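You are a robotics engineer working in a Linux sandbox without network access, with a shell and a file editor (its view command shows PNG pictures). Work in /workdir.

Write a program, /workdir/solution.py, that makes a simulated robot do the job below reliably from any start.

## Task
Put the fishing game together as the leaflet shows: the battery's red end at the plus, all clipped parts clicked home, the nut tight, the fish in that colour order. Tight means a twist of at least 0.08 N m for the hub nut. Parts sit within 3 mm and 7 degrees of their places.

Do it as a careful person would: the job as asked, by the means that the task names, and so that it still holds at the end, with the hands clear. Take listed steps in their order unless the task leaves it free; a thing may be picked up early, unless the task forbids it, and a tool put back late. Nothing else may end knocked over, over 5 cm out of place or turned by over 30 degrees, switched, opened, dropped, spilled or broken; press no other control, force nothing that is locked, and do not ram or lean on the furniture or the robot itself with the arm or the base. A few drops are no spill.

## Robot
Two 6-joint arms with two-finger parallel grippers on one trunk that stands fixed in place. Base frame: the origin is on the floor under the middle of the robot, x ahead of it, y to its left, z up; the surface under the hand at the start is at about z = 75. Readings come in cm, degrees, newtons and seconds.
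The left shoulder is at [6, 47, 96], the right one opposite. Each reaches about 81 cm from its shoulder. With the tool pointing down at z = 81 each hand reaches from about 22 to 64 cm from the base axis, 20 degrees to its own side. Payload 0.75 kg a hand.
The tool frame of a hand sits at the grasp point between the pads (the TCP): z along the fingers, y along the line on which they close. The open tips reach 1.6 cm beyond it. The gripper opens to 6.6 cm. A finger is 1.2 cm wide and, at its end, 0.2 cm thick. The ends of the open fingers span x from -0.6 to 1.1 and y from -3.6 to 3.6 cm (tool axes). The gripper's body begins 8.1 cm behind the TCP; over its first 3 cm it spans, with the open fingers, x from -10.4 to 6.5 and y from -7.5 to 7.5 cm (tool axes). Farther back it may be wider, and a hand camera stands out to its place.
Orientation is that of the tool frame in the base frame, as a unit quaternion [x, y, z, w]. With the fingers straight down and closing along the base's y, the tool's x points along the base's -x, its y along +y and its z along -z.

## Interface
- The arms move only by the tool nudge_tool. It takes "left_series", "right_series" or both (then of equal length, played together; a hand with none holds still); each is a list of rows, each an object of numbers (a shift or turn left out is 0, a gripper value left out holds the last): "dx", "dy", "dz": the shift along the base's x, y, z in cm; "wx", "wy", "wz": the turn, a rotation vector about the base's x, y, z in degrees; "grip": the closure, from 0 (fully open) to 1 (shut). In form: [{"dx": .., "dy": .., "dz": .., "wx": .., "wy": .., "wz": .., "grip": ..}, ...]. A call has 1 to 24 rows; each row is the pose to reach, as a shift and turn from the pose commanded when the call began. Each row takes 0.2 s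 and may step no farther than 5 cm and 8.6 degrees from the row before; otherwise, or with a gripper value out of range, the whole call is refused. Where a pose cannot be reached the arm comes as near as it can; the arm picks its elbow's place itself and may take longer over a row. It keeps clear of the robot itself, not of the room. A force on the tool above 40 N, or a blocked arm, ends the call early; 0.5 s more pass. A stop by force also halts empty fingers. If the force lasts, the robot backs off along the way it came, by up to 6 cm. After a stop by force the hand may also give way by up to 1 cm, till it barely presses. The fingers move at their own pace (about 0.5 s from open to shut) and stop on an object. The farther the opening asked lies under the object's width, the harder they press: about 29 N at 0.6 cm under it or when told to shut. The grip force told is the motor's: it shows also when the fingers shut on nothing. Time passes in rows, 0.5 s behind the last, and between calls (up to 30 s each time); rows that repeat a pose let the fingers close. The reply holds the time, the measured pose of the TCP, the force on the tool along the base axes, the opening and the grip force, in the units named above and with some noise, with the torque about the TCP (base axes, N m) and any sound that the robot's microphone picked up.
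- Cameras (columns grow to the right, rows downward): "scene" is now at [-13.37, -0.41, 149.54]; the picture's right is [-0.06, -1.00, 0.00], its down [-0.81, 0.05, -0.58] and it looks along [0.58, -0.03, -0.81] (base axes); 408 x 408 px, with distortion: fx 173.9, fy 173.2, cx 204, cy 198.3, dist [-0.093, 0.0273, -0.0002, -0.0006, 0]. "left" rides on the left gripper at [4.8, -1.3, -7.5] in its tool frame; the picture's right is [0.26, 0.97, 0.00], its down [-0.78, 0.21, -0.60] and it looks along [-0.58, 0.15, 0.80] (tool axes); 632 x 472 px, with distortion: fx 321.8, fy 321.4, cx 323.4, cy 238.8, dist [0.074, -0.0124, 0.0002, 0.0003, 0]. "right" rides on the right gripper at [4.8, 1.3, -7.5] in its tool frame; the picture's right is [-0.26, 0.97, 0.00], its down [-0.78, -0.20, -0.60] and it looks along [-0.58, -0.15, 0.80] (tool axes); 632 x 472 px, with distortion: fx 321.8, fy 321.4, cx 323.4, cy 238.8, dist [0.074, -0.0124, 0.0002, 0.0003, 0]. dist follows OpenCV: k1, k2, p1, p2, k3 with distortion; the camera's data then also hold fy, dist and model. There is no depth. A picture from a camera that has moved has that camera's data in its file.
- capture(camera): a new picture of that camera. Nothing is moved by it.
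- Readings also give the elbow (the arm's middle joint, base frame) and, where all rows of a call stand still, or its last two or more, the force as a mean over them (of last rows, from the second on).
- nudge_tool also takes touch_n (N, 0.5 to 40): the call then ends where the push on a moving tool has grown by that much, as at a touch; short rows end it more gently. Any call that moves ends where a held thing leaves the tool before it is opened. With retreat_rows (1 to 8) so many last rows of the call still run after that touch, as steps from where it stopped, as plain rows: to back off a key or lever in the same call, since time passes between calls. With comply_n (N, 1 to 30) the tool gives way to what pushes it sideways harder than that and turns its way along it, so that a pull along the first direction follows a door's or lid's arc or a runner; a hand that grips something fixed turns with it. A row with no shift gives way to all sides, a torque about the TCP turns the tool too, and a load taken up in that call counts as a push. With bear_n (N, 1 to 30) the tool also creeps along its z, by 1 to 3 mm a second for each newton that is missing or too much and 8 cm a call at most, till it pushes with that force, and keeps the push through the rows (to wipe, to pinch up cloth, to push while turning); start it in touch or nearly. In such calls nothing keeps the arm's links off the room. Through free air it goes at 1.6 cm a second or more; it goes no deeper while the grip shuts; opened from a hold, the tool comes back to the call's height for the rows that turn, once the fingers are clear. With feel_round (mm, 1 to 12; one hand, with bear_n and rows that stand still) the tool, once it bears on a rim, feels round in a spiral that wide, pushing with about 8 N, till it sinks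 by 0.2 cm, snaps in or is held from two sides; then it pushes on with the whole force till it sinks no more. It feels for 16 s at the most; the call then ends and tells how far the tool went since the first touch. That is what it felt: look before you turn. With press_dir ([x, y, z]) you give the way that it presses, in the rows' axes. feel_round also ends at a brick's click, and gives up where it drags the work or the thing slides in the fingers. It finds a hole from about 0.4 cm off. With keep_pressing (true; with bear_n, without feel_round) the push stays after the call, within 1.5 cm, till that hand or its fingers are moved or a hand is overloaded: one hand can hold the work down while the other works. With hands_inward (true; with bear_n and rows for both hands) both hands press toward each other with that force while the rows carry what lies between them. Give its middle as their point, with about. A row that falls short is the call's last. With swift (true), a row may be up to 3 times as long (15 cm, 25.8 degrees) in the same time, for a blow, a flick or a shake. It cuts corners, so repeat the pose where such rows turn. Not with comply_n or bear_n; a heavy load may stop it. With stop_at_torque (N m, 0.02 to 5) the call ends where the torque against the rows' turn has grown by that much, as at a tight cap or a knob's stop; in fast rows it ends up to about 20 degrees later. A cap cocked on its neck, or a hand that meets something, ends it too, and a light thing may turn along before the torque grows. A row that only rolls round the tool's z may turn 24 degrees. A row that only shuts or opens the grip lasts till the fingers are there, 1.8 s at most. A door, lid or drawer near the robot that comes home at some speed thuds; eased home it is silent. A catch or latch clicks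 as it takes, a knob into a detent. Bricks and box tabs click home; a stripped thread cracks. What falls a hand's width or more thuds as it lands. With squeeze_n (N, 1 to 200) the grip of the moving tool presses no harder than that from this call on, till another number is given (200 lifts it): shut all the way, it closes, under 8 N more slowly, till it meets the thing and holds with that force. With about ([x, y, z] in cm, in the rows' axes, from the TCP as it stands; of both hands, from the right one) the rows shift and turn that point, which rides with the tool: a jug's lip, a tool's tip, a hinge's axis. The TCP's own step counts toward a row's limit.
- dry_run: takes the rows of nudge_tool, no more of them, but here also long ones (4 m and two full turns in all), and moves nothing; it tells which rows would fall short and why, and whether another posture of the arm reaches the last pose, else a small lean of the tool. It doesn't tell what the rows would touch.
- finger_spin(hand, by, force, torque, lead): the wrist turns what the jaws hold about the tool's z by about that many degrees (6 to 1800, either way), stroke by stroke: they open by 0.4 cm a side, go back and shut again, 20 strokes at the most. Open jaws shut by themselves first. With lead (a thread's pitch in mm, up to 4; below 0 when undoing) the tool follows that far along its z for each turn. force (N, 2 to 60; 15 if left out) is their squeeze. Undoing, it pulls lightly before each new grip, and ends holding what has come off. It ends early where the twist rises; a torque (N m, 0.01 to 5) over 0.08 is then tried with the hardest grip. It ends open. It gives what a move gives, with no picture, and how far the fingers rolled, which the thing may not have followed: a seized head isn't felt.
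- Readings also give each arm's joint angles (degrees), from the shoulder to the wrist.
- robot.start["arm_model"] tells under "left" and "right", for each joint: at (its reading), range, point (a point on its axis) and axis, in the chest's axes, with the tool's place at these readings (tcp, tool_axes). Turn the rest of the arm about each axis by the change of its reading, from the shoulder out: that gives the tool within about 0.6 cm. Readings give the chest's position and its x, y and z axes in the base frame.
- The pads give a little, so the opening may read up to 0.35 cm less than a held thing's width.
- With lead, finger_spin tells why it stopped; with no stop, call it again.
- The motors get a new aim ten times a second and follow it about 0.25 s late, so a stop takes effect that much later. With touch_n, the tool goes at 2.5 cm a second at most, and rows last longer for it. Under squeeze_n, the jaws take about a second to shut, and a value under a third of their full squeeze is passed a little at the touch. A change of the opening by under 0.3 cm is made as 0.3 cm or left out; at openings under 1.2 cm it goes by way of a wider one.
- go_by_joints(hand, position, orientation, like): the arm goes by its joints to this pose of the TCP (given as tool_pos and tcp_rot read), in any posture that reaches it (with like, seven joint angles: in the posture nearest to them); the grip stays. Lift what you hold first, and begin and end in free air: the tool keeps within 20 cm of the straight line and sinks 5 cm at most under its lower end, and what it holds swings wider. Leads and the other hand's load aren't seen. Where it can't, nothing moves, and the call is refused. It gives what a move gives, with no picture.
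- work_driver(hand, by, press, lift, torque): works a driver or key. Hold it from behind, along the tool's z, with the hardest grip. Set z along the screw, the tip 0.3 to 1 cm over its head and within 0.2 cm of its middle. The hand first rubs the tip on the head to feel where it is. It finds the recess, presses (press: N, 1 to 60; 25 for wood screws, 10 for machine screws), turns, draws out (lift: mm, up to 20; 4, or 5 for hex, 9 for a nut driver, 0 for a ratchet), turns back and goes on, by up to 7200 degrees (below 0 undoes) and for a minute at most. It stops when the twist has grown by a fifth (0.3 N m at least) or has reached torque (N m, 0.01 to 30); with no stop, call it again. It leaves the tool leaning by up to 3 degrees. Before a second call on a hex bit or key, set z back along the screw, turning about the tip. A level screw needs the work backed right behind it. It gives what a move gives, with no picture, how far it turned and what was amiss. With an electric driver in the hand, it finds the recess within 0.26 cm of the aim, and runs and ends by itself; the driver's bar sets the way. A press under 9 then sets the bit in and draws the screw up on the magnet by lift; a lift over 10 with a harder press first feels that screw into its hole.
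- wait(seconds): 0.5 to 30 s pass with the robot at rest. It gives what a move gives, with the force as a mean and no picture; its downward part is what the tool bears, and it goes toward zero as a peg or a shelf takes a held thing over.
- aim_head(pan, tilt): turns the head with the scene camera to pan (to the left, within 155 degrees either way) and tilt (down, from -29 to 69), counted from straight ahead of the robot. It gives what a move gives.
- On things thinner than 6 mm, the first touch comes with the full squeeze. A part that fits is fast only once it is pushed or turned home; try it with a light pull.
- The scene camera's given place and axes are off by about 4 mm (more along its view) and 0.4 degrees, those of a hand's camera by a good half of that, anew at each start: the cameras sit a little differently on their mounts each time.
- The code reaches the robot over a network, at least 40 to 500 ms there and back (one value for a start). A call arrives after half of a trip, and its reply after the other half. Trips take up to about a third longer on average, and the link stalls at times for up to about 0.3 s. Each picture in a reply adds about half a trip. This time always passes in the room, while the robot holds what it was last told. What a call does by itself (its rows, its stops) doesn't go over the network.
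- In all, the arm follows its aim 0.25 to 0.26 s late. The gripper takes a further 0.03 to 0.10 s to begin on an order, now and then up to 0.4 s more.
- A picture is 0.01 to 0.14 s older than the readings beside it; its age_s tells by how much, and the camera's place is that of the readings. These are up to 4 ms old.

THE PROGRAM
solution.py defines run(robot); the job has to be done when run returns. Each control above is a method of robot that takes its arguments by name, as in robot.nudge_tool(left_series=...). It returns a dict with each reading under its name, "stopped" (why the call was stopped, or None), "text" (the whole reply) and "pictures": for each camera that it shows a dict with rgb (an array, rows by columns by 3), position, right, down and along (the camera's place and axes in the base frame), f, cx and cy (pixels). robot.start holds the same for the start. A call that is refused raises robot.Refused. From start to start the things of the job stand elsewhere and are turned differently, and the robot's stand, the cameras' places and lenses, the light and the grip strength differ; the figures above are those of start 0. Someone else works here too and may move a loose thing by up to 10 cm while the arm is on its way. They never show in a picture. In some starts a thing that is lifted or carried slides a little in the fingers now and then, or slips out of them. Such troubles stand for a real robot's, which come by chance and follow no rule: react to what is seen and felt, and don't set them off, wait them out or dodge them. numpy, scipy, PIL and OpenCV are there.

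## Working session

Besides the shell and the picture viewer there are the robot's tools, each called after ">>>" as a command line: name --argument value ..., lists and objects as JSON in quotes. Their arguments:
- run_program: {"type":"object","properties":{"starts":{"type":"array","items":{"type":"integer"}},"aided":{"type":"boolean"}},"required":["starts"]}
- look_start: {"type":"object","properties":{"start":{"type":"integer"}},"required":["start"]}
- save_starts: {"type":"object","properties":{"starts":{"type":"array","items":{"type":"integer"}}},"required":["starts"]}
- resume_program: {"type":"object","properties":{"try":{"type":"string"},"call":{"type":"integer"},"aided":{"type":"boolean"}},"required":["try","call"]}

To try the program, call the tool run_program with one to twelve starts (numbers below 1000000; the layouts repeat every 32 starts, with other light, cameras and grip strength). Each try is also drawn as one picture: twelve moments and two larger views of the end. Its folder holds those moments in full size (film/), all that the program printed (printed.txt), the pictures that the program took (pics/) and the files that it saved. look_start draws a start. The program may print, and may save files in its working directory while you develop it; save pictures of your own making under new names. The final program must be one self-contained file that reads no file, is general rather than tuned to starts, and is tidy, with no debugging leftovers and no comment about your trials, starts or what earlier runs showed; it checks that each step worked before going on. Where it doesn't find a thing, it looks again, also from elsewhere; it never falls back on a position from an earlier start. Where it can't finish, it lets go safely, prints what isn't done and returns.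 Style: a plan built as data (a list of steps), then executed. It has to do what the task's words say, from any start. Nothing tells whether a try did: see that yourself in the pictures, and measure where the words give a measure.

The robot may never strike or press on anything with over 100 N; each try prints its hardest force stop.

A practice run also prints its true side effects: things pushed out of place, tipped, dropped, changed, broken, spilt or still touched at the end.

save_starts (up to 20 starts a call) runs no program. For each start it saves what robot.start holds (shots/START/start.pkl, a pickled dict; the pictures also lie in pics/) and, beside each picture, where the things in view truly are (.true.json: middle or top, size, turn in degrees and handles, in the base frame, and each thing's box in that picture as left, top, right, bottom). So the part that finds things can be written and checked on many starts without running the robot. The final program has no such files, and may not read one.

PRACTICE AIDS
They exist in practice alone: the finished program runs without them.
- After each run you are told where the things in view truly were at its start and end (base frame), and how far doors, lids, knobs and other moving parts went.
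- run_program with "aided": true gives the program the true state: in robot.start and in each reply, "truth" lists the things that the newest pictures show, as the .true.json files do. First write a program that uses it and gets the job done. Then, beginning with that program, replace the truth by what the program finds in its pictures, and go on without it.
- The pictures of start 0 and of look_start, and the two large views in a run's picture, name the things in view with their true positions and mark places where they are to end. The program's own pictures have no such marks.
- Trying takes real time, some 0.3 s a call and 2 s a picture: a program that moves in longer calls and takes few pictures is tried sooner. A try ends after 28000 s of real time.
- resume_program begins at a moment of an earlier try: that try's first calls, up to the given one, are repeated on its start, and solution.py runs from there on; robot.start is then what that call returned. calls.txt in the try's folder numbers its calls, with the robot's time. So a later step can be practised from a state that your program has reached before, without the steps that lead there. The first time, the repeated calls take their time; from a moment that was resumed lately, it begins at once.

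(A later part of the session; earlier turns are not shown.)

```bash
cd /workdir; cat src/a_geometry.py src/b_shapes.py
```

```text
import itertools
from collections import Counter, namedtuple
from functools import cached_property, lru_cache

import cv2
import numpy as np
from scipy.ndimage import gaussian_filter, maximum_filter
from scipy.optimize import least_squares
from scipy.spatial import ConvexHull
from scipy.spatial.transform import Rotation

cv2.setNumThreads(1)
DEG = np.pi / 180
X, Y, Z = np.eye(3)


class Trouble(Exception):
    """A step did not go as it should."""


class Lost(Trouble):
    """Trying again won't help."""


# ---------------------------------------------------------------- poses

def turn(vector):
    return cv2.Rodrigues(np.asarray(vector, float))[0]


def turn_vector(rotation):
    return Rotation.from_matrix(rotation).as_rotvec()


def pose(place=(0, 0, 0), rotation=np.eye(3)):
    out = np.zeros(np.shape(rotation)[:-2] + (4, 4))
    out[..., :3, :3], out[..., :3, 3], out[..., 3, 3] = rotation, place, 1
    return out


def inverse(p):
    back = np.swapaxes(p[..., :3, :3], -1, -2)
    return pose(-(back @ p[..., :3, 3:])[..., 0], back)


def twisted(twist):
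    return pose(twist[:3], turn(twist[3:]))


def twist_of(p):
    return np.r_[p[:3, 3], turn_vector(p[:3, :3])]


def gap(a, b):
    """The shift and the turn that lead from pose b to pose a."""
    twist = turn_vector(a[..., :3, :3] @ np.swapaxes(b[..., :3, :3], -1, -2))
    return np.concatenate([a[..., :3, 3] - b[..., :3, 3], twist], -1)


def shifted(p, shift):
    place = p[..., :3, 3] + shift
    return pose(place, np.broadcast_to(p[..., :3, :3], place.shape + (3,)))


def spun(p, vector, about=None):
    """The pose turned about a point, by default its own origin."""
    about = p[:3, 3] if about is None else about
    rotation = turn(vector)
    return pose(about + rotation @ (p[:3, 3] - about), rotation @ p[:3, :3])


def carry(p, points):
    return points @ np.swapaxes(p[..., :3, :3], -1, -2) + p[..., None, :3, 3]


def norm(v):
    return np.sqrt((np.asarray(v) ** 2).sum(-1))


def unit(v):
    return v / np.maximum(norm(v), 1e-12)[..., None]


def angle_between(a, b):
    return np.arccos(np.clip((unit(a) * unit(b)).sum(-1), -1, 1))


def swing(a, b):
    """The smallest turn that takes direction a to direction b."""
    axis = np.cross(a, b)
    if norm(axis) < 1e-9:
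        axis = np.cross(a, [.6, .8, .01])
    return unit(axis) * angle_between(a, b)


def heading(angle):
    return np.stack([np.cos(angle), np.sin(angle), np.zeros_like(angle)], -1)


# ---------------------------------------------------------------- shapes

class Solid:
    """A convex piece of one paint: its planes, and its edges with the normals on both sides."""

    def __init__(self, points, paint):
        self.paint = paint
        hull = ConvexHull(points)
        self.corners = hull.points[hull.vertices]
        self.planes = np.unique(hull.equations.round(6), axis=0)
        self.centre = (self.corners.min(0) + self.corners.max(0)) / 2
        self.radius = norm(self.corners - self.centre).max()
        face, corner = np.nonzero(hull.neighbors > np.arange(len(hull.neighbors))[:, None])
        normals = np.stack([hull.equations[face, :3], hull.equations[hull.neighbors[face, corner], :3]], 1)
        ends = hull.points[hull.simplices[face[:, None], (corner[:, None] + [1, 2]) % 3]]
        bent = angle_between(normals[:, 0], normals[:, 1]) > 1e-3
        self.ends, self.normals = ends[bent], normals[bent]


def box(xs, ys, zs, paint):
    return Solid(list(itertools.product(xs, ys, zs)), paint)


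def ring_points(profile, at=(0, 0, 0), axis=2, sides=28):
    around = heading(np.arange(sides) * 2 * np.pi / sides)
    points = np.concatenate([around * radius + Z * height for height, radius in profile])
    return np.roll(points, axis - 2, 1) + at


def lathe(profile, paint, at=(0, 0, 0), axis=2, sides=28):
    """A solid of revolution from (height, radius) pairs."""
    return Solid(ring_points(profile, at, axis, sides), paint)


def disc(radius, height, paint, at=(0, 0, 0)):
    return lathe([(height - .01, radius), (height + .004, radius)], paint, at)


class Shape:
    """Solids that move together, with points along their edges."""

    def __init__(self, solids, spacing=.15):
        self.solids = solids
        self.corners = np.concatenate([s.corners for s in solids])
        self.radius, self.size = norm(self.corners).max(), np.ptp(self.corners, axis=0)
        self.centres = np.array([s.centre for s in solids])
        self.radii = np.array([s.radius for s in solids])
        ends = np.concatenate([s.ends for s in solids])
        counts = np.floor(norm(ends[:, 1] - ends[:, 0]) / spacing + np.random.default_rng(0).random(len(ends)))
        edge = np.repeat(np.arange(len(ends)), counts.astype(int))
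        share = (np.arange(len(edge)) - np.searchsorted(edge, edge) + .5) / counts[edge]
        span = ends[edge, 1] - ends[edge, 0]
        self.points, self.tangents = ends[edge, 0] + span * share[:, None], unit(span)
        self.normals = np.concatenate([s.normals for s in solids])[edge]
        self.creased = angle_between(self.normals[:, 0], self.normals[:, 1]) > 40 * DEG

    def contains(self, points, margin=0):
        return np.any([(points @ s.planes[:, :3].T + s.planes[:, 3] < margin).all(-1) for s in self.solids], 0)

    def scatter(self, deepest, farthest):
        """Points spread evenly between two distances from the surface."""
        low, high = self.corners.min(0) - farthest, self.corners.max(0) + farthest
        points = np.random.default_rng(0).uniform(low, high, (2000, 3))
        return points[self.contains(points, farthest) & ~self.contains(points, deepest)][:150]

    @cached_property
    def inner(self):
        return self.scatter(-9, 0)

    def cast(self, origin, rays):
        """Depth, paint (-1 for a miss) and normal where unit rays first meet the shape."""
        depth, paint, normal = np.full(len(rays), np.inf), np.full(len(rays), -1), np.zeros((len(rays), 3))
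        centres = self.centres - origin
        near = (centres @ rays.T) ** 2 > ((centres ** 2).sum(1) - self.radii ** 2)[:, None]
        for solid, chosen in zip(self.solids, near):
            chosen = np.flatnonzero(chosen)
            if len(chosen):
                slope = rays[chosen] @ solid.planes[:, :3].T + 1e-12
                reach = -(solid.planes[:, :3] @ origin + solid.planes[:, 3]) / slope
                entries = np.where(slope < 0, reach, 0)
                face = entries.argmax(1)
                entry = entries[np.arange(len(face)), face]
                hit = (entry > 0) & (entry < depth[chosen]) & (entry < np.where(slope > 0, reach, np.inf).min(1))
                chosen = chosen[hit]
                depth[chosen], paint[chosen], normal[chosen] = entry[hit], solid.paint, solid.planes[face[hit], :3]
        return depth, paint, normal


def cast(bodies, origin, rays):
    """Shape.cast over several (shape, pose) pairs."""
    depth, paint, normal = np.full(len(rays), np.inf), np.full(len(rays), -1), np.zeros((len(rays), 3))
    for shape, where in bodies:
        rotation = where[:3, :3]
        d, p, n = shape.cast((origin - where[:3, 3]) @ rotation, rays @ rotation)
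        nearer = d < depth
        depth[nearer], paint[nearer], normal[nearer] = d[nearer], p[nearer], n[nearer] @ rotation.T
    return depth, paint, normal


# ---------------------------------------------------------------- the things, in cm
# The work frame has its origin on the table under the middle of the blue base, x away from the robot and z up.

WOOD, BLUE, LABEL, RED, YELLOW, WHITE, ORANGE, GREEN, LIME, TEAL, CREAM, STEEL, BLACK, MOUTH, HOLLOW, TABLE = range(16)
BOARD_TOP, BAY_FLOOR, BASE_TOP = 1.4, 2.05, 3.4
SPINDLE = np.array([0, 3.8, 0])
POND_HOLES = 6 * heading((np.arange(9) * 40 - 90) * DEG)


def rounded_box(low, high, radius, paint):
    ball = ring_points([(radius * np.sin(a), radius * np.cos(a)) for a in np.arange(-90, 91, 30) * DEG], sides=12)
    inner = itertools.product(*zip(np.add(low, radius), np.subtract(high, radius)))
    return Solid(np.concatenate([ball + corner for corner in inner]).round(6), paint)


def block(x, y, half_x, half_y, zs, paint):
    return box((x - half_x, x + half_x), (y - half_y, y + half_y), zs, paint)


def base_wing(side):
    arc = 3 * heading(np.linspace(0, 90, 9) * DEG)[:, :2] + [7.37, 10.47]
    outline = np.r_[arc, arc * [1, -1], [[2.69, 13.47], [2.69, -13.47]]]
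    return Solid([(side * x, y, z) for x, y in outline for z in (BOARD_TOP, BASE_TOP)], BLUE)


def rod_clips(x):
    for y, inner, outer, floor in ((-8.7, .65, .92, 4.0), (-4.3, .65, .92, 4.0), (5.8, .31, .55, 4.3)):
        yield block(x, y, inner, .3, (BASE_TOP, floor), BLUE)
        for side in (-1, 1):
            yield box((x + side * inner, x + side * outer), (y - .3, y + .3), (BASE_TOP, 4.9), BLUE)


BASE = Shape([
    base_wing(1), base_wing(-1),
    box((-2.69, 2.69), (-4.47, 13.47), (BOARD_TOP, BASE_TOP), BLUE),
    box((-2.69, 2.69), (-13.47, -12.8), (BOARD_TOP, BASE_TOP), BLUE),
    box((-2.69, 2.69), (-12.8, -4.47), (BOARD_TOP, BAY_FLOOR), BLUE),
    box((-6.99, -3.98), (-12.51, -5.5), (3.45, 3.46), LABEL),
    block(1.08, -11, .56, .5, (BAY_FLOOR - .01, BAY_FLOOR + .004), RED),
], spacing=.25)
FITTINGS = Shape([
    lathe([(BASE_TOP, 1.4), (3.5, 1.4)], BLUE, SPINDLE),
    lathe([(3.5, .39), (6.3, .39)], BLUE, SPINDLE),
    lathe([(6.3, .3), (7.6, .3)], STEEL, SPINDLE),
    *rod_clips(-9.2), *rod_clips(9.2),
    *[block(x, y, .25, .25, (BAY_FLOOR, 3.7), BLUE) for x in (-2.42, 2.42) for y in (-5.2, -12.55)],
    *[block(x, y, .2, .15, (BAY_FLOOR, 3.1), BLUE) for x in (-1.9, 1.9) for y in (-10.1, -11.9)],
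    *[block(0, y, 1.35, .1, (BAY_FLOOR, 2.4), BLUE) for y in (-4.65, -8.95)],
    *[block(x, y, .1, .4, (BAY_FLOOR, 2.4), BLUE) for x in (-1.25, 1.25) for y in (-5.15, -8.45)],
    block(5.5, -9.3, .5, 1.1, (BASE_TOP, 3.42), BLACK), block(5.5, -8.7, .35, .35, (BASE_TOP, 3.9), WHITE),
])
BOARD = Shape([
    box((-15.3, 13.7), (-35.5, 35.5), (0, BOARD_TOP), WOOD), box((-18, 42), (-62, 62), (-1, 0), TABLE),
    *[block(x, y, .55, 1, (BOARD_TOP, 2.4), WOOD) for x in (-11, 11) for y in (-8.5, 8.5)],
    *[block(0, y, 1, .55, (BOARD_TOP, 2.4), WOOD) for y in (-14.1, 14.1)],
    box((.5, 12.7), (-31.9, -17.3), (BOARD_TOP, 2.2), WOOD),
    *[block(x, y, .9, .25, (BOARD_TOP, 2.5), WOOD) for x in (-10, -13.6) for y in (-18.3, -28.2, -32.5)],
    *[block(x, 25, .25, 1, (BOARD_TOP, 2.6), WOOD) for x in (-8.3, -11.85)],
], spacing=.5)

# Room kept free for the leaflet, for the toys behind the board and for the switch.
CLUTTER = Shape([
    Solid([(x, y, z) for x, z in ((15.5, 0), (23, 26), (42, 26), (42, 0)) for y in (16.5, 62)], WHITE),
    box((15, 30), (-13, 1), (0, 9), GREEN), lathe([(0, 4.6), (2, 4.6), (3.3, 3.6)], HOLLOW, (22.9, -19.8, 0)),
    box((29, 42), (-55, 17), (0, 11), HOLLOW), block(5.5, -9.1, .8, 1.4, (0, 4.3), HOLLOW),
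], spacing=5)
PLATFORM = Shape([box((-30, 18.5), (-75, 75), (79, 83.4), BLACK)], spacing=10)


def fish_shape(paint):
    return Shape([
        lathe([(-.45, .87), (0, 1.22), (.69, 1.29), (1.2, 1.26), (1.78, 1.17)], paint),
        lathe([(-1.7, .74), (-1.55, .88), (-.45, .88)], paint),
        disc(.55, 1.78, MOUTH),
    ])


def tooth_pair(angle):
    corners = [(a * radius, b * half, z) for radius, half in ((1.31, .05), (1.07, .155))
               for a, b, z in itertools.product((-1, 1), (-1, 1), (-.6, .02))]
    return Solid(corners @ turn(Z * angle), ORANGE)


MOTOR = Shape([
    box((-1.09, 1.09), (-.37, 2), (-1.35, .44), CREAM),
    rounded_box((-.97, -1.97, -1.33), (.97, -.37, .3), .33, STEEL),
    lathe([(.44, .16), (1.35, .16)], STEEL, (0, 1.44, 0), sides=12),
])
COG = Shape([
    lathe([(-.6, 1.1), (.02, 1.1)], ORANGE), lathe([(.02, .58), (.57, .58)], ORANGE),
    *[tooth_pair(k * 22.5 * DEG) for k in range(8)], disc(.21, .57, HOLLOW), disc(.21, -.596, HOLLOW),
], spacing=.1)
NUT = Shape([
    lathe([(-.37, 1.27), (.71, 1.27)], WHITE), lathe([(-.7, .78), (-.37, .78)], WHITE),
    disc(.32, .71, HOLLOW), disc(.32, -.696, HOLLOW),
], spacing=.1)
BATTERY = Shape([lathe([(-2.45, .7), (.97, .7)], BLACK), lathe([(.97, .7), (2.32, .7)], RED)])
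ROD = Shape([
    lathe([(-8.6, .6), (-2.4, .6)], ORANGE), lathe([(-2.4, .24), (7.6, .24)], ORANGE, sides=16),
    lathe([(4.1, .25), (5.7, .25)], WHITE, sides=16), lathe([(7.6, .44), (8.6, .44)], STEEL, sides=16),
], spacing=.2)
HOUSING = Shape([
    box((-2.93, 2.93), (-4.26, 4.26), (-1, 1), GREEN),
    disc(1.28, 1.11, LIME, (.8, 1.98, 0)), disc(1.09, 1.11, LIME, (-1.1, -.83, 0)), disc(.9, 1.11, LIME, (1.2, -2.62, 0)),
], spacing=.2)
TURNTABLE = Shape([
    lathe([(-.28, 7.72), (.17, 7.72)], TEAL, sides=72), lathe([(-1.4, 7.89), (-.28, 7.89)], TEAL, sides=72),
    lathe([(.17, 1.58), (1.4, 1.58)], TEAL), disc(.42, 1.4, HOLLOW),
    *[disc(.98, .17, HOLLOW, hole) for hole in POND_HOLES],
], spacing=.25)


# A finger in the tool frame, by its sections: z, from x, to x, and its two faces beyond half the opening.
FINGER = np.array([(1.6, -.15, .85, 0, .15), (-4.05, -2.15, 2.06, .5, 2.5), (-5.2, -2.6, 2.8, .5, 2.6),
                   (-7.5, -2.6, 2.8, .3, 2.6)])
PAD = np.array([.35, 0, 1.3])
WIDEST = 6.6


def finger_section(z, opening):
    x0, x1, inner, outer = (np.interp(-z, -FINGER[:, 0], column) for column in FINGER.T[1:])
    return (x0, x1), (opening / 2 + inner, opening / 2 + outer)


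def lattice(xs, ys, zs, spacing):
    """Points on the faces of a box."""
    axes = [np.linspace(min(v), max(v), int(np.ceil(np.ptp(v) / spacing)) + 1) for v in (xs, ys, zs)]
    points = np.stack(np.meshgrid(*axes), -1).reshape(-1, 3)
    spread = np.ptp(points, axis=0) > 0
    return points[(((points == points.min(0)) | (points == points.max(0))) & spread).any(1)]


@lru_cache(maxsize=None)
def hand_points(opening):
    """Points on the fingertips, on the rest of the fingers and on the hand behind them."""
    def fingers(heights, spacing):
        points = np.concatenate([lattice(*finger_section(z, opening), [z], spacing) for z in heights])
        return np.r_[points, points * [1, -1, 1]]
    body = [lattice((-2.4, 2.2), (-7.5, 7.5), (-7.5, -10), 2.5), lattice((3, 6.4), (-2.3, 2.3), (-7.4, -9), 2.4),
            lattice((-10.4, -3), (-2.2, 2.2), (-10, -14.5), 2.5), lattice((-3, 3), (-3, 3), (-12, -24), 3)]
    return (fingers((1.6, 1.3, .9, .4, -.2), .45), fingers((-1, -1.9, -2.9, -4, -5.2, -6.4), 1.3),
            np.concatenate(body))
```

```bash
cd /workdir; cat src/c_vision.py src/e_parts.py
```

```text
# ---------------------------------------------------------------- pictures

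# Per paint: log(R/G) and log(B/G) at its palest and at its deepest, their scatter, and its range of log brightness.
PAINTS = np.array([
    (.13, -.27, .25, -.5, .045, 3.6, 5.4), (-.22, .24, -.56, .5, .06, 3.4, 5.3), (.02, -.5, .12, -1.05, .07, 3.9, 5.5),
    (.7, -.05, 1.15, -.25, .17, 3.5, 5.2), (.1, -.7, .26, -1.65, .07, 3.6, 5.4), (.01, -.01, .1, -.16, .04, 4.1, 5.6),
    (.38, -.35, .72, -1.05, .07, 3.5, 5.3), (-.3, -.3, -.72, -.62, .08, 3.4, 5.3), (-.17, -.33, -.36, -.7, .07, 4, 5.4),
    (-.5, .07, -.92, .08, .07, 3.6, 5.3), (0, 0, .1, -.18, .045, 3.8, 5.6), (-.08, .08, .12, -.22, .05, 3.6, 5.6),
    (-.04, .04, .06, -.08, .06, 2.5, 4.7), (.05, 0, .6, 0, .1, 3.3, 5.5), (-1, .1, .6, -.8, .5, 2, 4.6),
    (.06, -.26, .3, -.85, .04, 3, 5.5)], np.float32)
Outline = namedtuple('Outline', 'points pixels across paints weights')


def colour_features(rgb):
    logs = np.log(np.asarray(rgb, np.float32) + 8)
    return np.stack([logs[..., 0] - logs[..., 1], logs[..., 2] - logs[..., 1], logs.mean(-1)], -1)


def likeness(features, paint, tolerance=5):
    """From 1 for the very colour of a paint down to 0."""
    red, blue, light = np.moveaxis(features, -1, 0)
    pale_red, pale_blue, deep_red, deep_blue, scatter, darkest, lightest = np.moveaxis(PAINTS[paint], -1, 0)
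    red, blue, deep_red, deep_blue = red - pale_red, blue - pale_blue, deep_red - pale_red, deep_blue - pale_blue
    depth = ((red * deep_red + blue * deep_blue) / (deep_red ** 2 + deep_blue ** 2)).clip(0, 1)
    distance = ((red - depth * deep_red) ** 2 + (blue - depth * deep_blue) ** 2) / (scatter ** 2 + 6 * np.exp(-2 * light))
    distance += ((light - light.clip(darkest, lightest)) / .25) ** 2
    return 1 / (1 + (distance / tolerance) ** 2)


def unlike_wood(features):
    return (1 - likeness(features, WOOD, 2.5)) * (1 - likeness(features, TABLE, 2.5))


@lru_cache(maxsize=3)
def straightening(fx, fy, cx, cy, dist, size):
    matrix = np.array([[fx, 0, cx], [0, fy, cy], [0, 0, 1]])
    return cv2.initUndistortRectifyMap(matrix, np.array(dist), None, matrix, size, cv2.CV_32FC2)[0]


def camera_pose(shot):
    return pose(shot['position'], Rotation.from_matrix(np.c_[shot['right'], shot['down'], shot['along']]).as_matrix())


class View:
    """A picture without distortion, and the pose of its camera."""

    def __init__(self, shot, where, tint=0):
        self.where, self.tint = where, tint
        self.focal = np.array([shot['f'], shot.get('fy', shot['f'])])
        self.centre = np.array([shot['cx'], shot['cy']])
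        self.size = shot['rgb'].shape[1::-1]
        lookup = straightening(*self.focal, *self.centre, tuple(shot.get('dist', [0] * 5)), self.size)
        self.image = cv2.remap(np.ascontiguousarray(shot['rgb']), lookup, None, cv2.INTER_CUBIC)
        self.open = np.zeros(shot['rgb'].shape[:2], np.uint8)
        self.open[3:-3, 3:-3] = 1
        self.open = cv2.remap(self.open, lookup, None, cv2.INTER_NEAREST)

    def project(self, points):
        local = (points - self.where[:3, 3]) @ self.where[:3, :3]
        return local[..., :2] / np.maximum(local[..., 2:], .3) * self.focal + self.centre

    def rays(self, pixels):
        return unit(np.c_[(pixels - self.centre) / self.focal, np.ones(len(pixels))]) @ self.where[:3, :3].T

    def shows(self, pixels):
        column, row = np.clip(pixels + .5, 0, np.subtract(self.size, 1)).astype(int).T
        return (self.open[row, column] > 0).T

    def colours(self, pixels):
        grid = pixels.reshape(len(pixels), -1, 2).astype(np.float32)
        return cv2.remap(self.image, grid, None, cv2.INTER_LINEAR).reshape(*pixels.shape[:-1], 3).astype(np.float32)

    def features(self, rgb):
        return colour_features(rgb) - self.tint

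    def outline(self, shape, where, others=(), most=260):
        """Where edges of the shape should show, and which paints lie on their two sides."""
        eye = self.where[:3, 3]
        facing = np.einsum('nki,ni->nk', shape.normals, (eye - where[:3, 3]) @ where[:3, :3] - shape.points) > 0
        chosen = np.flatnonzero((facing[:, 0] != facing[:, 1]) | (facing[:, 0] & shape.creased))
        points = carry(where, shape.points[chosen])
        pixels = self.project(points)
        along = self.project(points + shape.tangents[chosen] @ where[:3, :3].T * .01) - pixels
        keep = np.flatnonzero(self.shows(pixels))
        keep = keep[np.linspace(0, len(keep) - 1, min(len(keep), most)).astype(int)]
        points, pixels, along = points[keep], pixels[keep], along[keep]
        across = unit(along[:, ::-1] * [1, -1])
        probes = np.concatenate([pixels - 1.5 * across, pixels + 1.5 * across, pixels])
        depth, paint, normal = cast([(shape, where), *others], eye, self.rays(probes))
        depth, paint, normal = np.minimum(depth, 1e3).reshape(3, -1), paint.reshape(3, -1), normal.reshape(3, -1, 3)
        distance = norm(points - eye)
        marked = (paint[0] != paint[1]) | ((normal[0] * normal[1]).sum(1) < .8) | (abs(depth[0] - depth[1]) > 1)
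        keep = marked & (depth[2] > distance - .06) & (paint[:2].max(0) >= 0)
        weights = np.minimum(norm(along) * distance / self.focal[0] * 100, 1)
        return Outline(points[keep], pixels[keep], across[keep], paint[:2, keep].T, weights[keep])

    def search(self, outline, reach):
        """Offsets of the edges found across each outline point, and how well each one suits its paints."""
        steps = np.arange(-reach - 3, reach + 4)
        line = outline.pixels[:, None] + steps[:, None] * outline.across[:, None]
        aside = 1.3 * outline.across[:, None, ::-1] * [1, -1]
        rgb = (self.colours(line - aside) + self.colours(line) + self.colours(line + aside)) / 3
        change = norm(rgb[:, 4:-1] - rgb[:, 2:-3]), norm(rgb[:, 3:-2] - rgb[:, 1:-4]), norm(rgb[:, 5:] - rgb[:, 3:-2])
        middle, before, after = change
        offsets = steps[3:-2] + (after - before) / np.maximum(2 * (2 * middle - before - after), 1e-3)
        contrast = (middle / (4 + .07 * rgb[:, 3:-2].mean(-1))) ** 2
        features = self.features(rgb)
        sides = features[:, 1:-4], features[:, 5:]
        first, second = outline.paints[:, :1], outline.paints[:, 1:]
        suits = 1
        for side, paint, other in ((sides[0], first, second), (sides[1], second, first)):
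            own, foreign = likeness(side, paint, 12), likeness(side, other)
            suits = suits * np.where(paint < 0, 1 - .7 * foreign, .03 + .97 * own)
        peak = (middle > before) & (middle >= after) & self.shows(line[:, 3:-2])
        return offsets, peak * suits * contrast / (2 + contrast)

    def slopes(self, outline, about):
        """Pixels that each edge moves per shift and turn (about a point) of the shape."""
        local = (outline.points - self.where[:3, 3]) @ self.where[:3, :3]
        flat = outline.across * self.focal / local[:, 2:]
        pull = np.c_[flat, -(flat * local[:, :2]).sum(1) / local[:, 2]] @ self.where[:3, :3].T
        return np.c_[pull, np.cross(outline.points - about, pull)]


Fit = namedtuple('Fit', 'where score firmness')


def fit_pose(shape, start, views, leeway, reaches=(10, 5, 3), others=(), most=260):
    """Draw the shape's edges onto those in the views. leeway: how far it may stray, as a 6 x 6 covariance."""
    where, stiffness = start, np.linalg.inv(leeway)
    for reach in reaches:
        seen = [(view, outline) for view in views for outline in [view.outline(shape, where, others, most)]
                if len(outline.points)]
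        if not seen:
            return Fit(where, 0., np.zeros((6, 6)))
        slopes = np.concatenate([view.slopes(outline, where[:3, 3]) for view, outline in seen])
        weights = np.concatenate([outline.weights for _, outline in seen])
        offsets, evidence = map(np.concatenate, zip(*[view.search(outline, reach) for view, outline in seen]))
        home = np.r_[start[:3, 3] - where[:3, 3], turn_vector(start[:3, :3] @ where[:3, :3].T)]
        step = np.zeros(6)
        for blur in np.geomspace(reach / 2, max(reach / 6, .8), 5):
            pull = evidence * np.exp(-.5 * ((offsets - (slopes @ step)[:, None]) / blur) ** 2)
            total = pull.sum(1) + 1e-9
            weighted = slopes.T * (weights * total / (total + .1) / blur ** 2 / 4)
            firmness = weighted @ slopes
            step = np.linalg.solve(firmness + stiffness, weighted @ ((pull * offsets).sum(1) / total) + stiffness @ home)
        where = shifted(spun(where, step[3:]), step[:3])
    return Fit(where, float(pull.max(1) @ weights / (weights.sum() + 5)), firmness)


def leeway(shift, angle):
    return np.diag(np.r_[np.broadcast_to(shift, 3), np.broadcast_to(angle, 3) * DEG] ** 2)


# ---------------------------------------------------------------- the parts, and how they can be held

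Grips = namedtuple('Grips', 'tools widths costs')


def grips(*families):
    """Tool poses in a part's frame. A family: points between the pads (best first), closing line, width, leans."""
    found = []
    for points, closing, width, leans in families:
        for (rank, point), lean, sign in itertools.product(enumerate(points), leans, (1, -1)):
            approach = turn(closing * lean * DEG) @ -Z
            rotation = np.c_[np.cross(sign * closing, approach), sign * closing, approach]
            found.append((pose(point - rotation @ PAD, rotation), width, .4 * rank))
    return Grips(*map(np.array, zip(*found)))


# How a part is spotted: its paints, the first being that of the patch which gives it away; how far along its z that
# patch lies, and its radius; the tilts (about its y) at which it lies; how far it may lean; how many guesses to keep
# for each of these; and changes of pose that leave its bulk much the same.
Marks = namedtuple('Marks', 'paints middle radius lies leans guesses twins')
ITSELF, END_FOR_END = [np.eye(4)], pose(rotation=about(1, np.array([0, np.pi])))


class Kind:
    """A sort of part. rests: the tilts (about its y) at which it can be set down; fold: how many turns about its z
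    leave it alike, 0 for a round part."""

    def __init__(self, name, shape, fold, rests, marks, grips):
        self.name, self.shape, self.fold, self.marks, self.grips = name, shape, fold, marks, grips
        self.round, self.mark = not fold, marks.middle * Z
        self.span = norm(shape.corners - self.mark).max()
        self.turns = pose(rotation=about(2, np.arange(1 if fold else 24) * 15 * DEG))
        self.rests = [self.resting(about(1, tilt * DEG)) for tilt in rests]
        self.points = shape.points[::len(shape.points) // 150 + 1]

    def resting(self, rotation):
        return pose(-Z * (self.shape.corners @ rotation[2]).min(), rotation)

    def plain(self, where):
        """Of the poses that look the same, a round part's with its y level, another's that is turned least."""
        axis = where[:3, 2]
        if self.fold:
            alike = where @ pose(rotation=about(2, np.arange(self.fold) * 2 * np.pi / self.fold))
            return alike[alike[:, 0, 0].argmax()]
        if abs(axis[2]) > .995:
            return where
        level = unit(np.cross(Z, axis))
        return pose(where[:3, 3], np.c_[np.cross(level, axis), level, axis])

    def unlikeness(self, poses, other):
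        """The angle by which poses differ from another."""
        return angle_between(poses[..., :3, 2], other[:3, 2]) if self.round else norm(gap(poses, other)[..., 3:])


ANY_LEAN, HALF_LEANS, SIDE_LEANS = range(-180, 180, 10), range(0, 181, 10), range(40, 141, 10)
KINDS = {kind.name: kind for kind in [
    Kind('battery', BATTERY, 0, [90], Marks((RED, BLACK), 1.65, .8, [90], 0, 1, ITSELF),
         grips(([0 * Z], Y, 1.4, SIDE_LEANS))),
    Kind('motor', MOTOR, 1, [0, 90, -90], Marks((STEEL, CREAM), -.45, 1.4, [0, 90, -90], 180, 2, ITSELF),
         grips(([(0, .5, -.3), (0, .9, -.1)], X, 2.2, ANY_LEAN), ([(0, 0, -.55), (0, 0, -.3)], Y, 4, ANY_LEAN))),
    Kind('cog', COG, 0, [0, 90], Marks((ORANGE,), -.15, 1, [0, 86], 180, 1, END_FOR_END),
         grips(([-.2 * Z, -.05 * Z, .1 * Z, -.4 * Z], Y, 2.4, HALF_LEANS))),
    Kind('housing', HOUSING, 1, [0], Marks((GREEN, LIME), 0, 3, [0], 45, 1, pose(rotation=about(2, np.array([0, np.pi])))),
         grips(([.1 * Z, .5 * Z], X, 5.9, range(-50, 51, 10)))),
    Kind('turntable', TURNTABLE, 9, [0], Marks((TEAL,), -.6, 7, [0], 0, 1, pose(rotation=about(2, np.arange(5) * 8 * DEG))),
         grips(*[([.8 * Z], heading(a * DEG), 3.2, range(0, 51, 10)) for a in range(0, 360, 15)])),
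    Kind('nut', NUT, 0, [0, 90], Marks((WHITE,), .1, 1.2, [0, 86], 180, 1, END_FOR_END),
         grips(([.2 * Z, .4 * Z], Y, 2.6, HALF_LEANS))),
    *[Kind(f'{name} fish', fish_shape(paint), 0, [0, 90], Marks((paint,), .3, 1.3, [0, 86], 180, 1, END_FOR_END),
           grips(([.6 * Z, 1.1 * Z], Y, 2.6, HALF_LEANS)))
      for name, paint in (('red', RED), ('yellow', YELLOW), ('white', WHITE))],
    Kind('rod', ROD, 0, [90], Marks((ORANGE,), -5.5, 1.2, [90], 0, 1, shifted(np.eye(4), np.outer([-1, 0, 1], Z))),
         grips(([-5.35 * Z], Y, 1.2, SIDE_LEANS))),
]}


class Part:
    """One part, where it is, and how well the pictures agreed with that."""

    def __init__(self, kind, where, score):
        self.kind, self.where, self.score = kind, where, score
        self.placed = self.clicked = False

    @property
    def body(self):
        return self.kind.shape, self.where

    @property
    def place(self):
        return self.where[:3, 3]

    def sits(self, goal):
        return norm(self.place - goal[:3, 3]) < .3 and self.kind.unlikeness(self.where, goal) < 7 * DEG


# ---------------------------------------------------------------- choosing arm, grip and way

Leg = namedtuple('Leg', 'arm tool width stop')
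REGRIP_COST, TIP_ROOM = 4, .12


def opened(width, play):
    return min(width + 2 * play, WIDEST)


def way_out(tool):
    """Upward, as nearly as the pads allow."""
    return unit(Z - tool[:3, 1] * tool[2, 1])


def strain(arm, tools):
    """How awkward these tool poses are for the arm; infinite where it can't take them and rise from them."""
    low, high = arm.angles_for(tools), arm.angles_for(shifted(tools, 4 * Z))
    slack = np.minimum(low - JOINT_RANGE[:, 0], JOINT_RANGE[:, 1] - low)
    cost = (np.clip(1 - slack / (np.array([20, 10, 14, 70, 20, 40]) * DEG), 0, None) ** 2).sum(-1) * 2
    return np.where(in_range(low) & in_range(high), cost, np.inf)


def holds(arms, kind, grips, where, terrain, play, least=TIP_ROOM):
    """For each arm and grip: the cost of holding a part at this pose, and the tool pose that costs least."""
    tools = kind.plain(where) @ kind.turns[:, None] @ grips.tools
    tilt, sway = angle_between(tools[..., :3, 2], -Z), abs(tools[..., 2, 1])
    costs = np.full((len(arms), *tilt.shape), np.inf)
    chosen = (tilt < 75 * DEG) & (sway < .7)
    for cost, arm in zip(costs, arms):
        cost[chosen] = strain(arm, tools[chosen])
    costs += (tilt / (30 * DEG)) ** 2 + (sway / .4) ** 2 + grips.costs
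    for width in np.unique(grips.widths):
        chosen = np.isfinite(costs).any(0) & (grips.widths == width)
        room = terrain.hand_room(tools[chosen], opened(width, play))
        wider = terrain.hand_room(tools[chosen], opened(width, play), 1)
        costs[:, chosen] += np.where(room < least, np.inf, (wider < TIP_ROOM) * 1.5 + (room < TIP_ROOM) * 3)
    best = costs.argmin(1)
    return costs.min(1).ravel(), tools[best, np.arange(best.shape[1])].reshape(-1, 4, 4)


def free_spots(kind, terrain, count=10):
    """Level places on the board and the base with room for a part, spread far apart."""
    spots = np.stack(np.meshgrid(np.arange(-13, 12.), np.arange(-33, 34.), [0]), -1).reshape(-1, 3)
    spots[:, 2] = terrain.height(spots)
    around = ring_points([(0, r) for r in np.arange(.3, kind.shape.radius + .6, .4)], sides=36)
    level = (abs(terrain.height(spots[:, None] + around) - spots[:, 2:]) < .08).all(1)
    spots = spots[level & (abs(spots[:, 2:] - [BOARD_TOP, BASE_TOP]).min(1) < .08)]
    chosen = list(spots[np.argsort(norm(spots - [-5.5, -3, BASE_TOP]))[:1]])
    while chosen and len(chosen) < count:
        apart = norm(spots[:, None] - chosen).min(1)
        if apart.max() < 3:
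            break
        chosen.append(spots[np.argmax(np.minimum(apart, 7) - .01 * norm(spots - chosen[0]))])
    return chosen


def stopovers(kind, terrain):
    for spot, rest in itertools.product(free_spots(kind, terrain), kind.rests):
        for yaw in range(0, 360, 360 if kind.round and rest[2, 2] > .99 else 30):
            yield pose(spot, about(2, yaw * DEG)) @ rest


def choose_leg(arms, part, goal, terrain):
    """How to take the part next, and where to set it down if it can't go to its goal in one grip."""
    kind = part.kind
    taking, tools = holds(arms, kind, kind.grips, part.where, terrain, .4)
    direct = onward = 1.5 * holds(arms, kind, kind.grips, goal, terrain, .25)[0]
    if (taking + direct).min() > taking.min() + direct.min() + REGRIP_COST or np.isinf(taking + direct).all():
        stops = list(stopovers(kind, terrain))
        halting = np.array([holds(arms, kind, kind.grips, stop, terrain, .4)[0] for stop in stops] + [direct + np.inf])
        for _ in range(3):
            by_stop = halting + (halting + onward).min(1)[:, None] + REGRIP_COST
            onward = np.minimum(direct, by_stop.min(0))
    best = (taking + onward).argmin()
    if np.isinf(taking[best] + onward[best]):
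        raise Trouble(f'no grip gets the {kind.name} to its place')
    arm, grip = divmod(best, len(kind.grips.widths))
    stop = stops[by_stop[:, best].argmin()] if onward[best] < direct[best] else None
    print('leg', kind.name, arms[arm].name, 'cost', round(taking[best], 1), round(onward[best], 1), 'tilt', round(angle_between(tools[best][:3, 2], -Z) / DEG), None if stop is None else (stop[:3, 3].round(1), stop[:3, 2].round(1)), file=LOG)
    return Leg(arms[arm], tools[best], kind.grips.widths[grip], stop)
```

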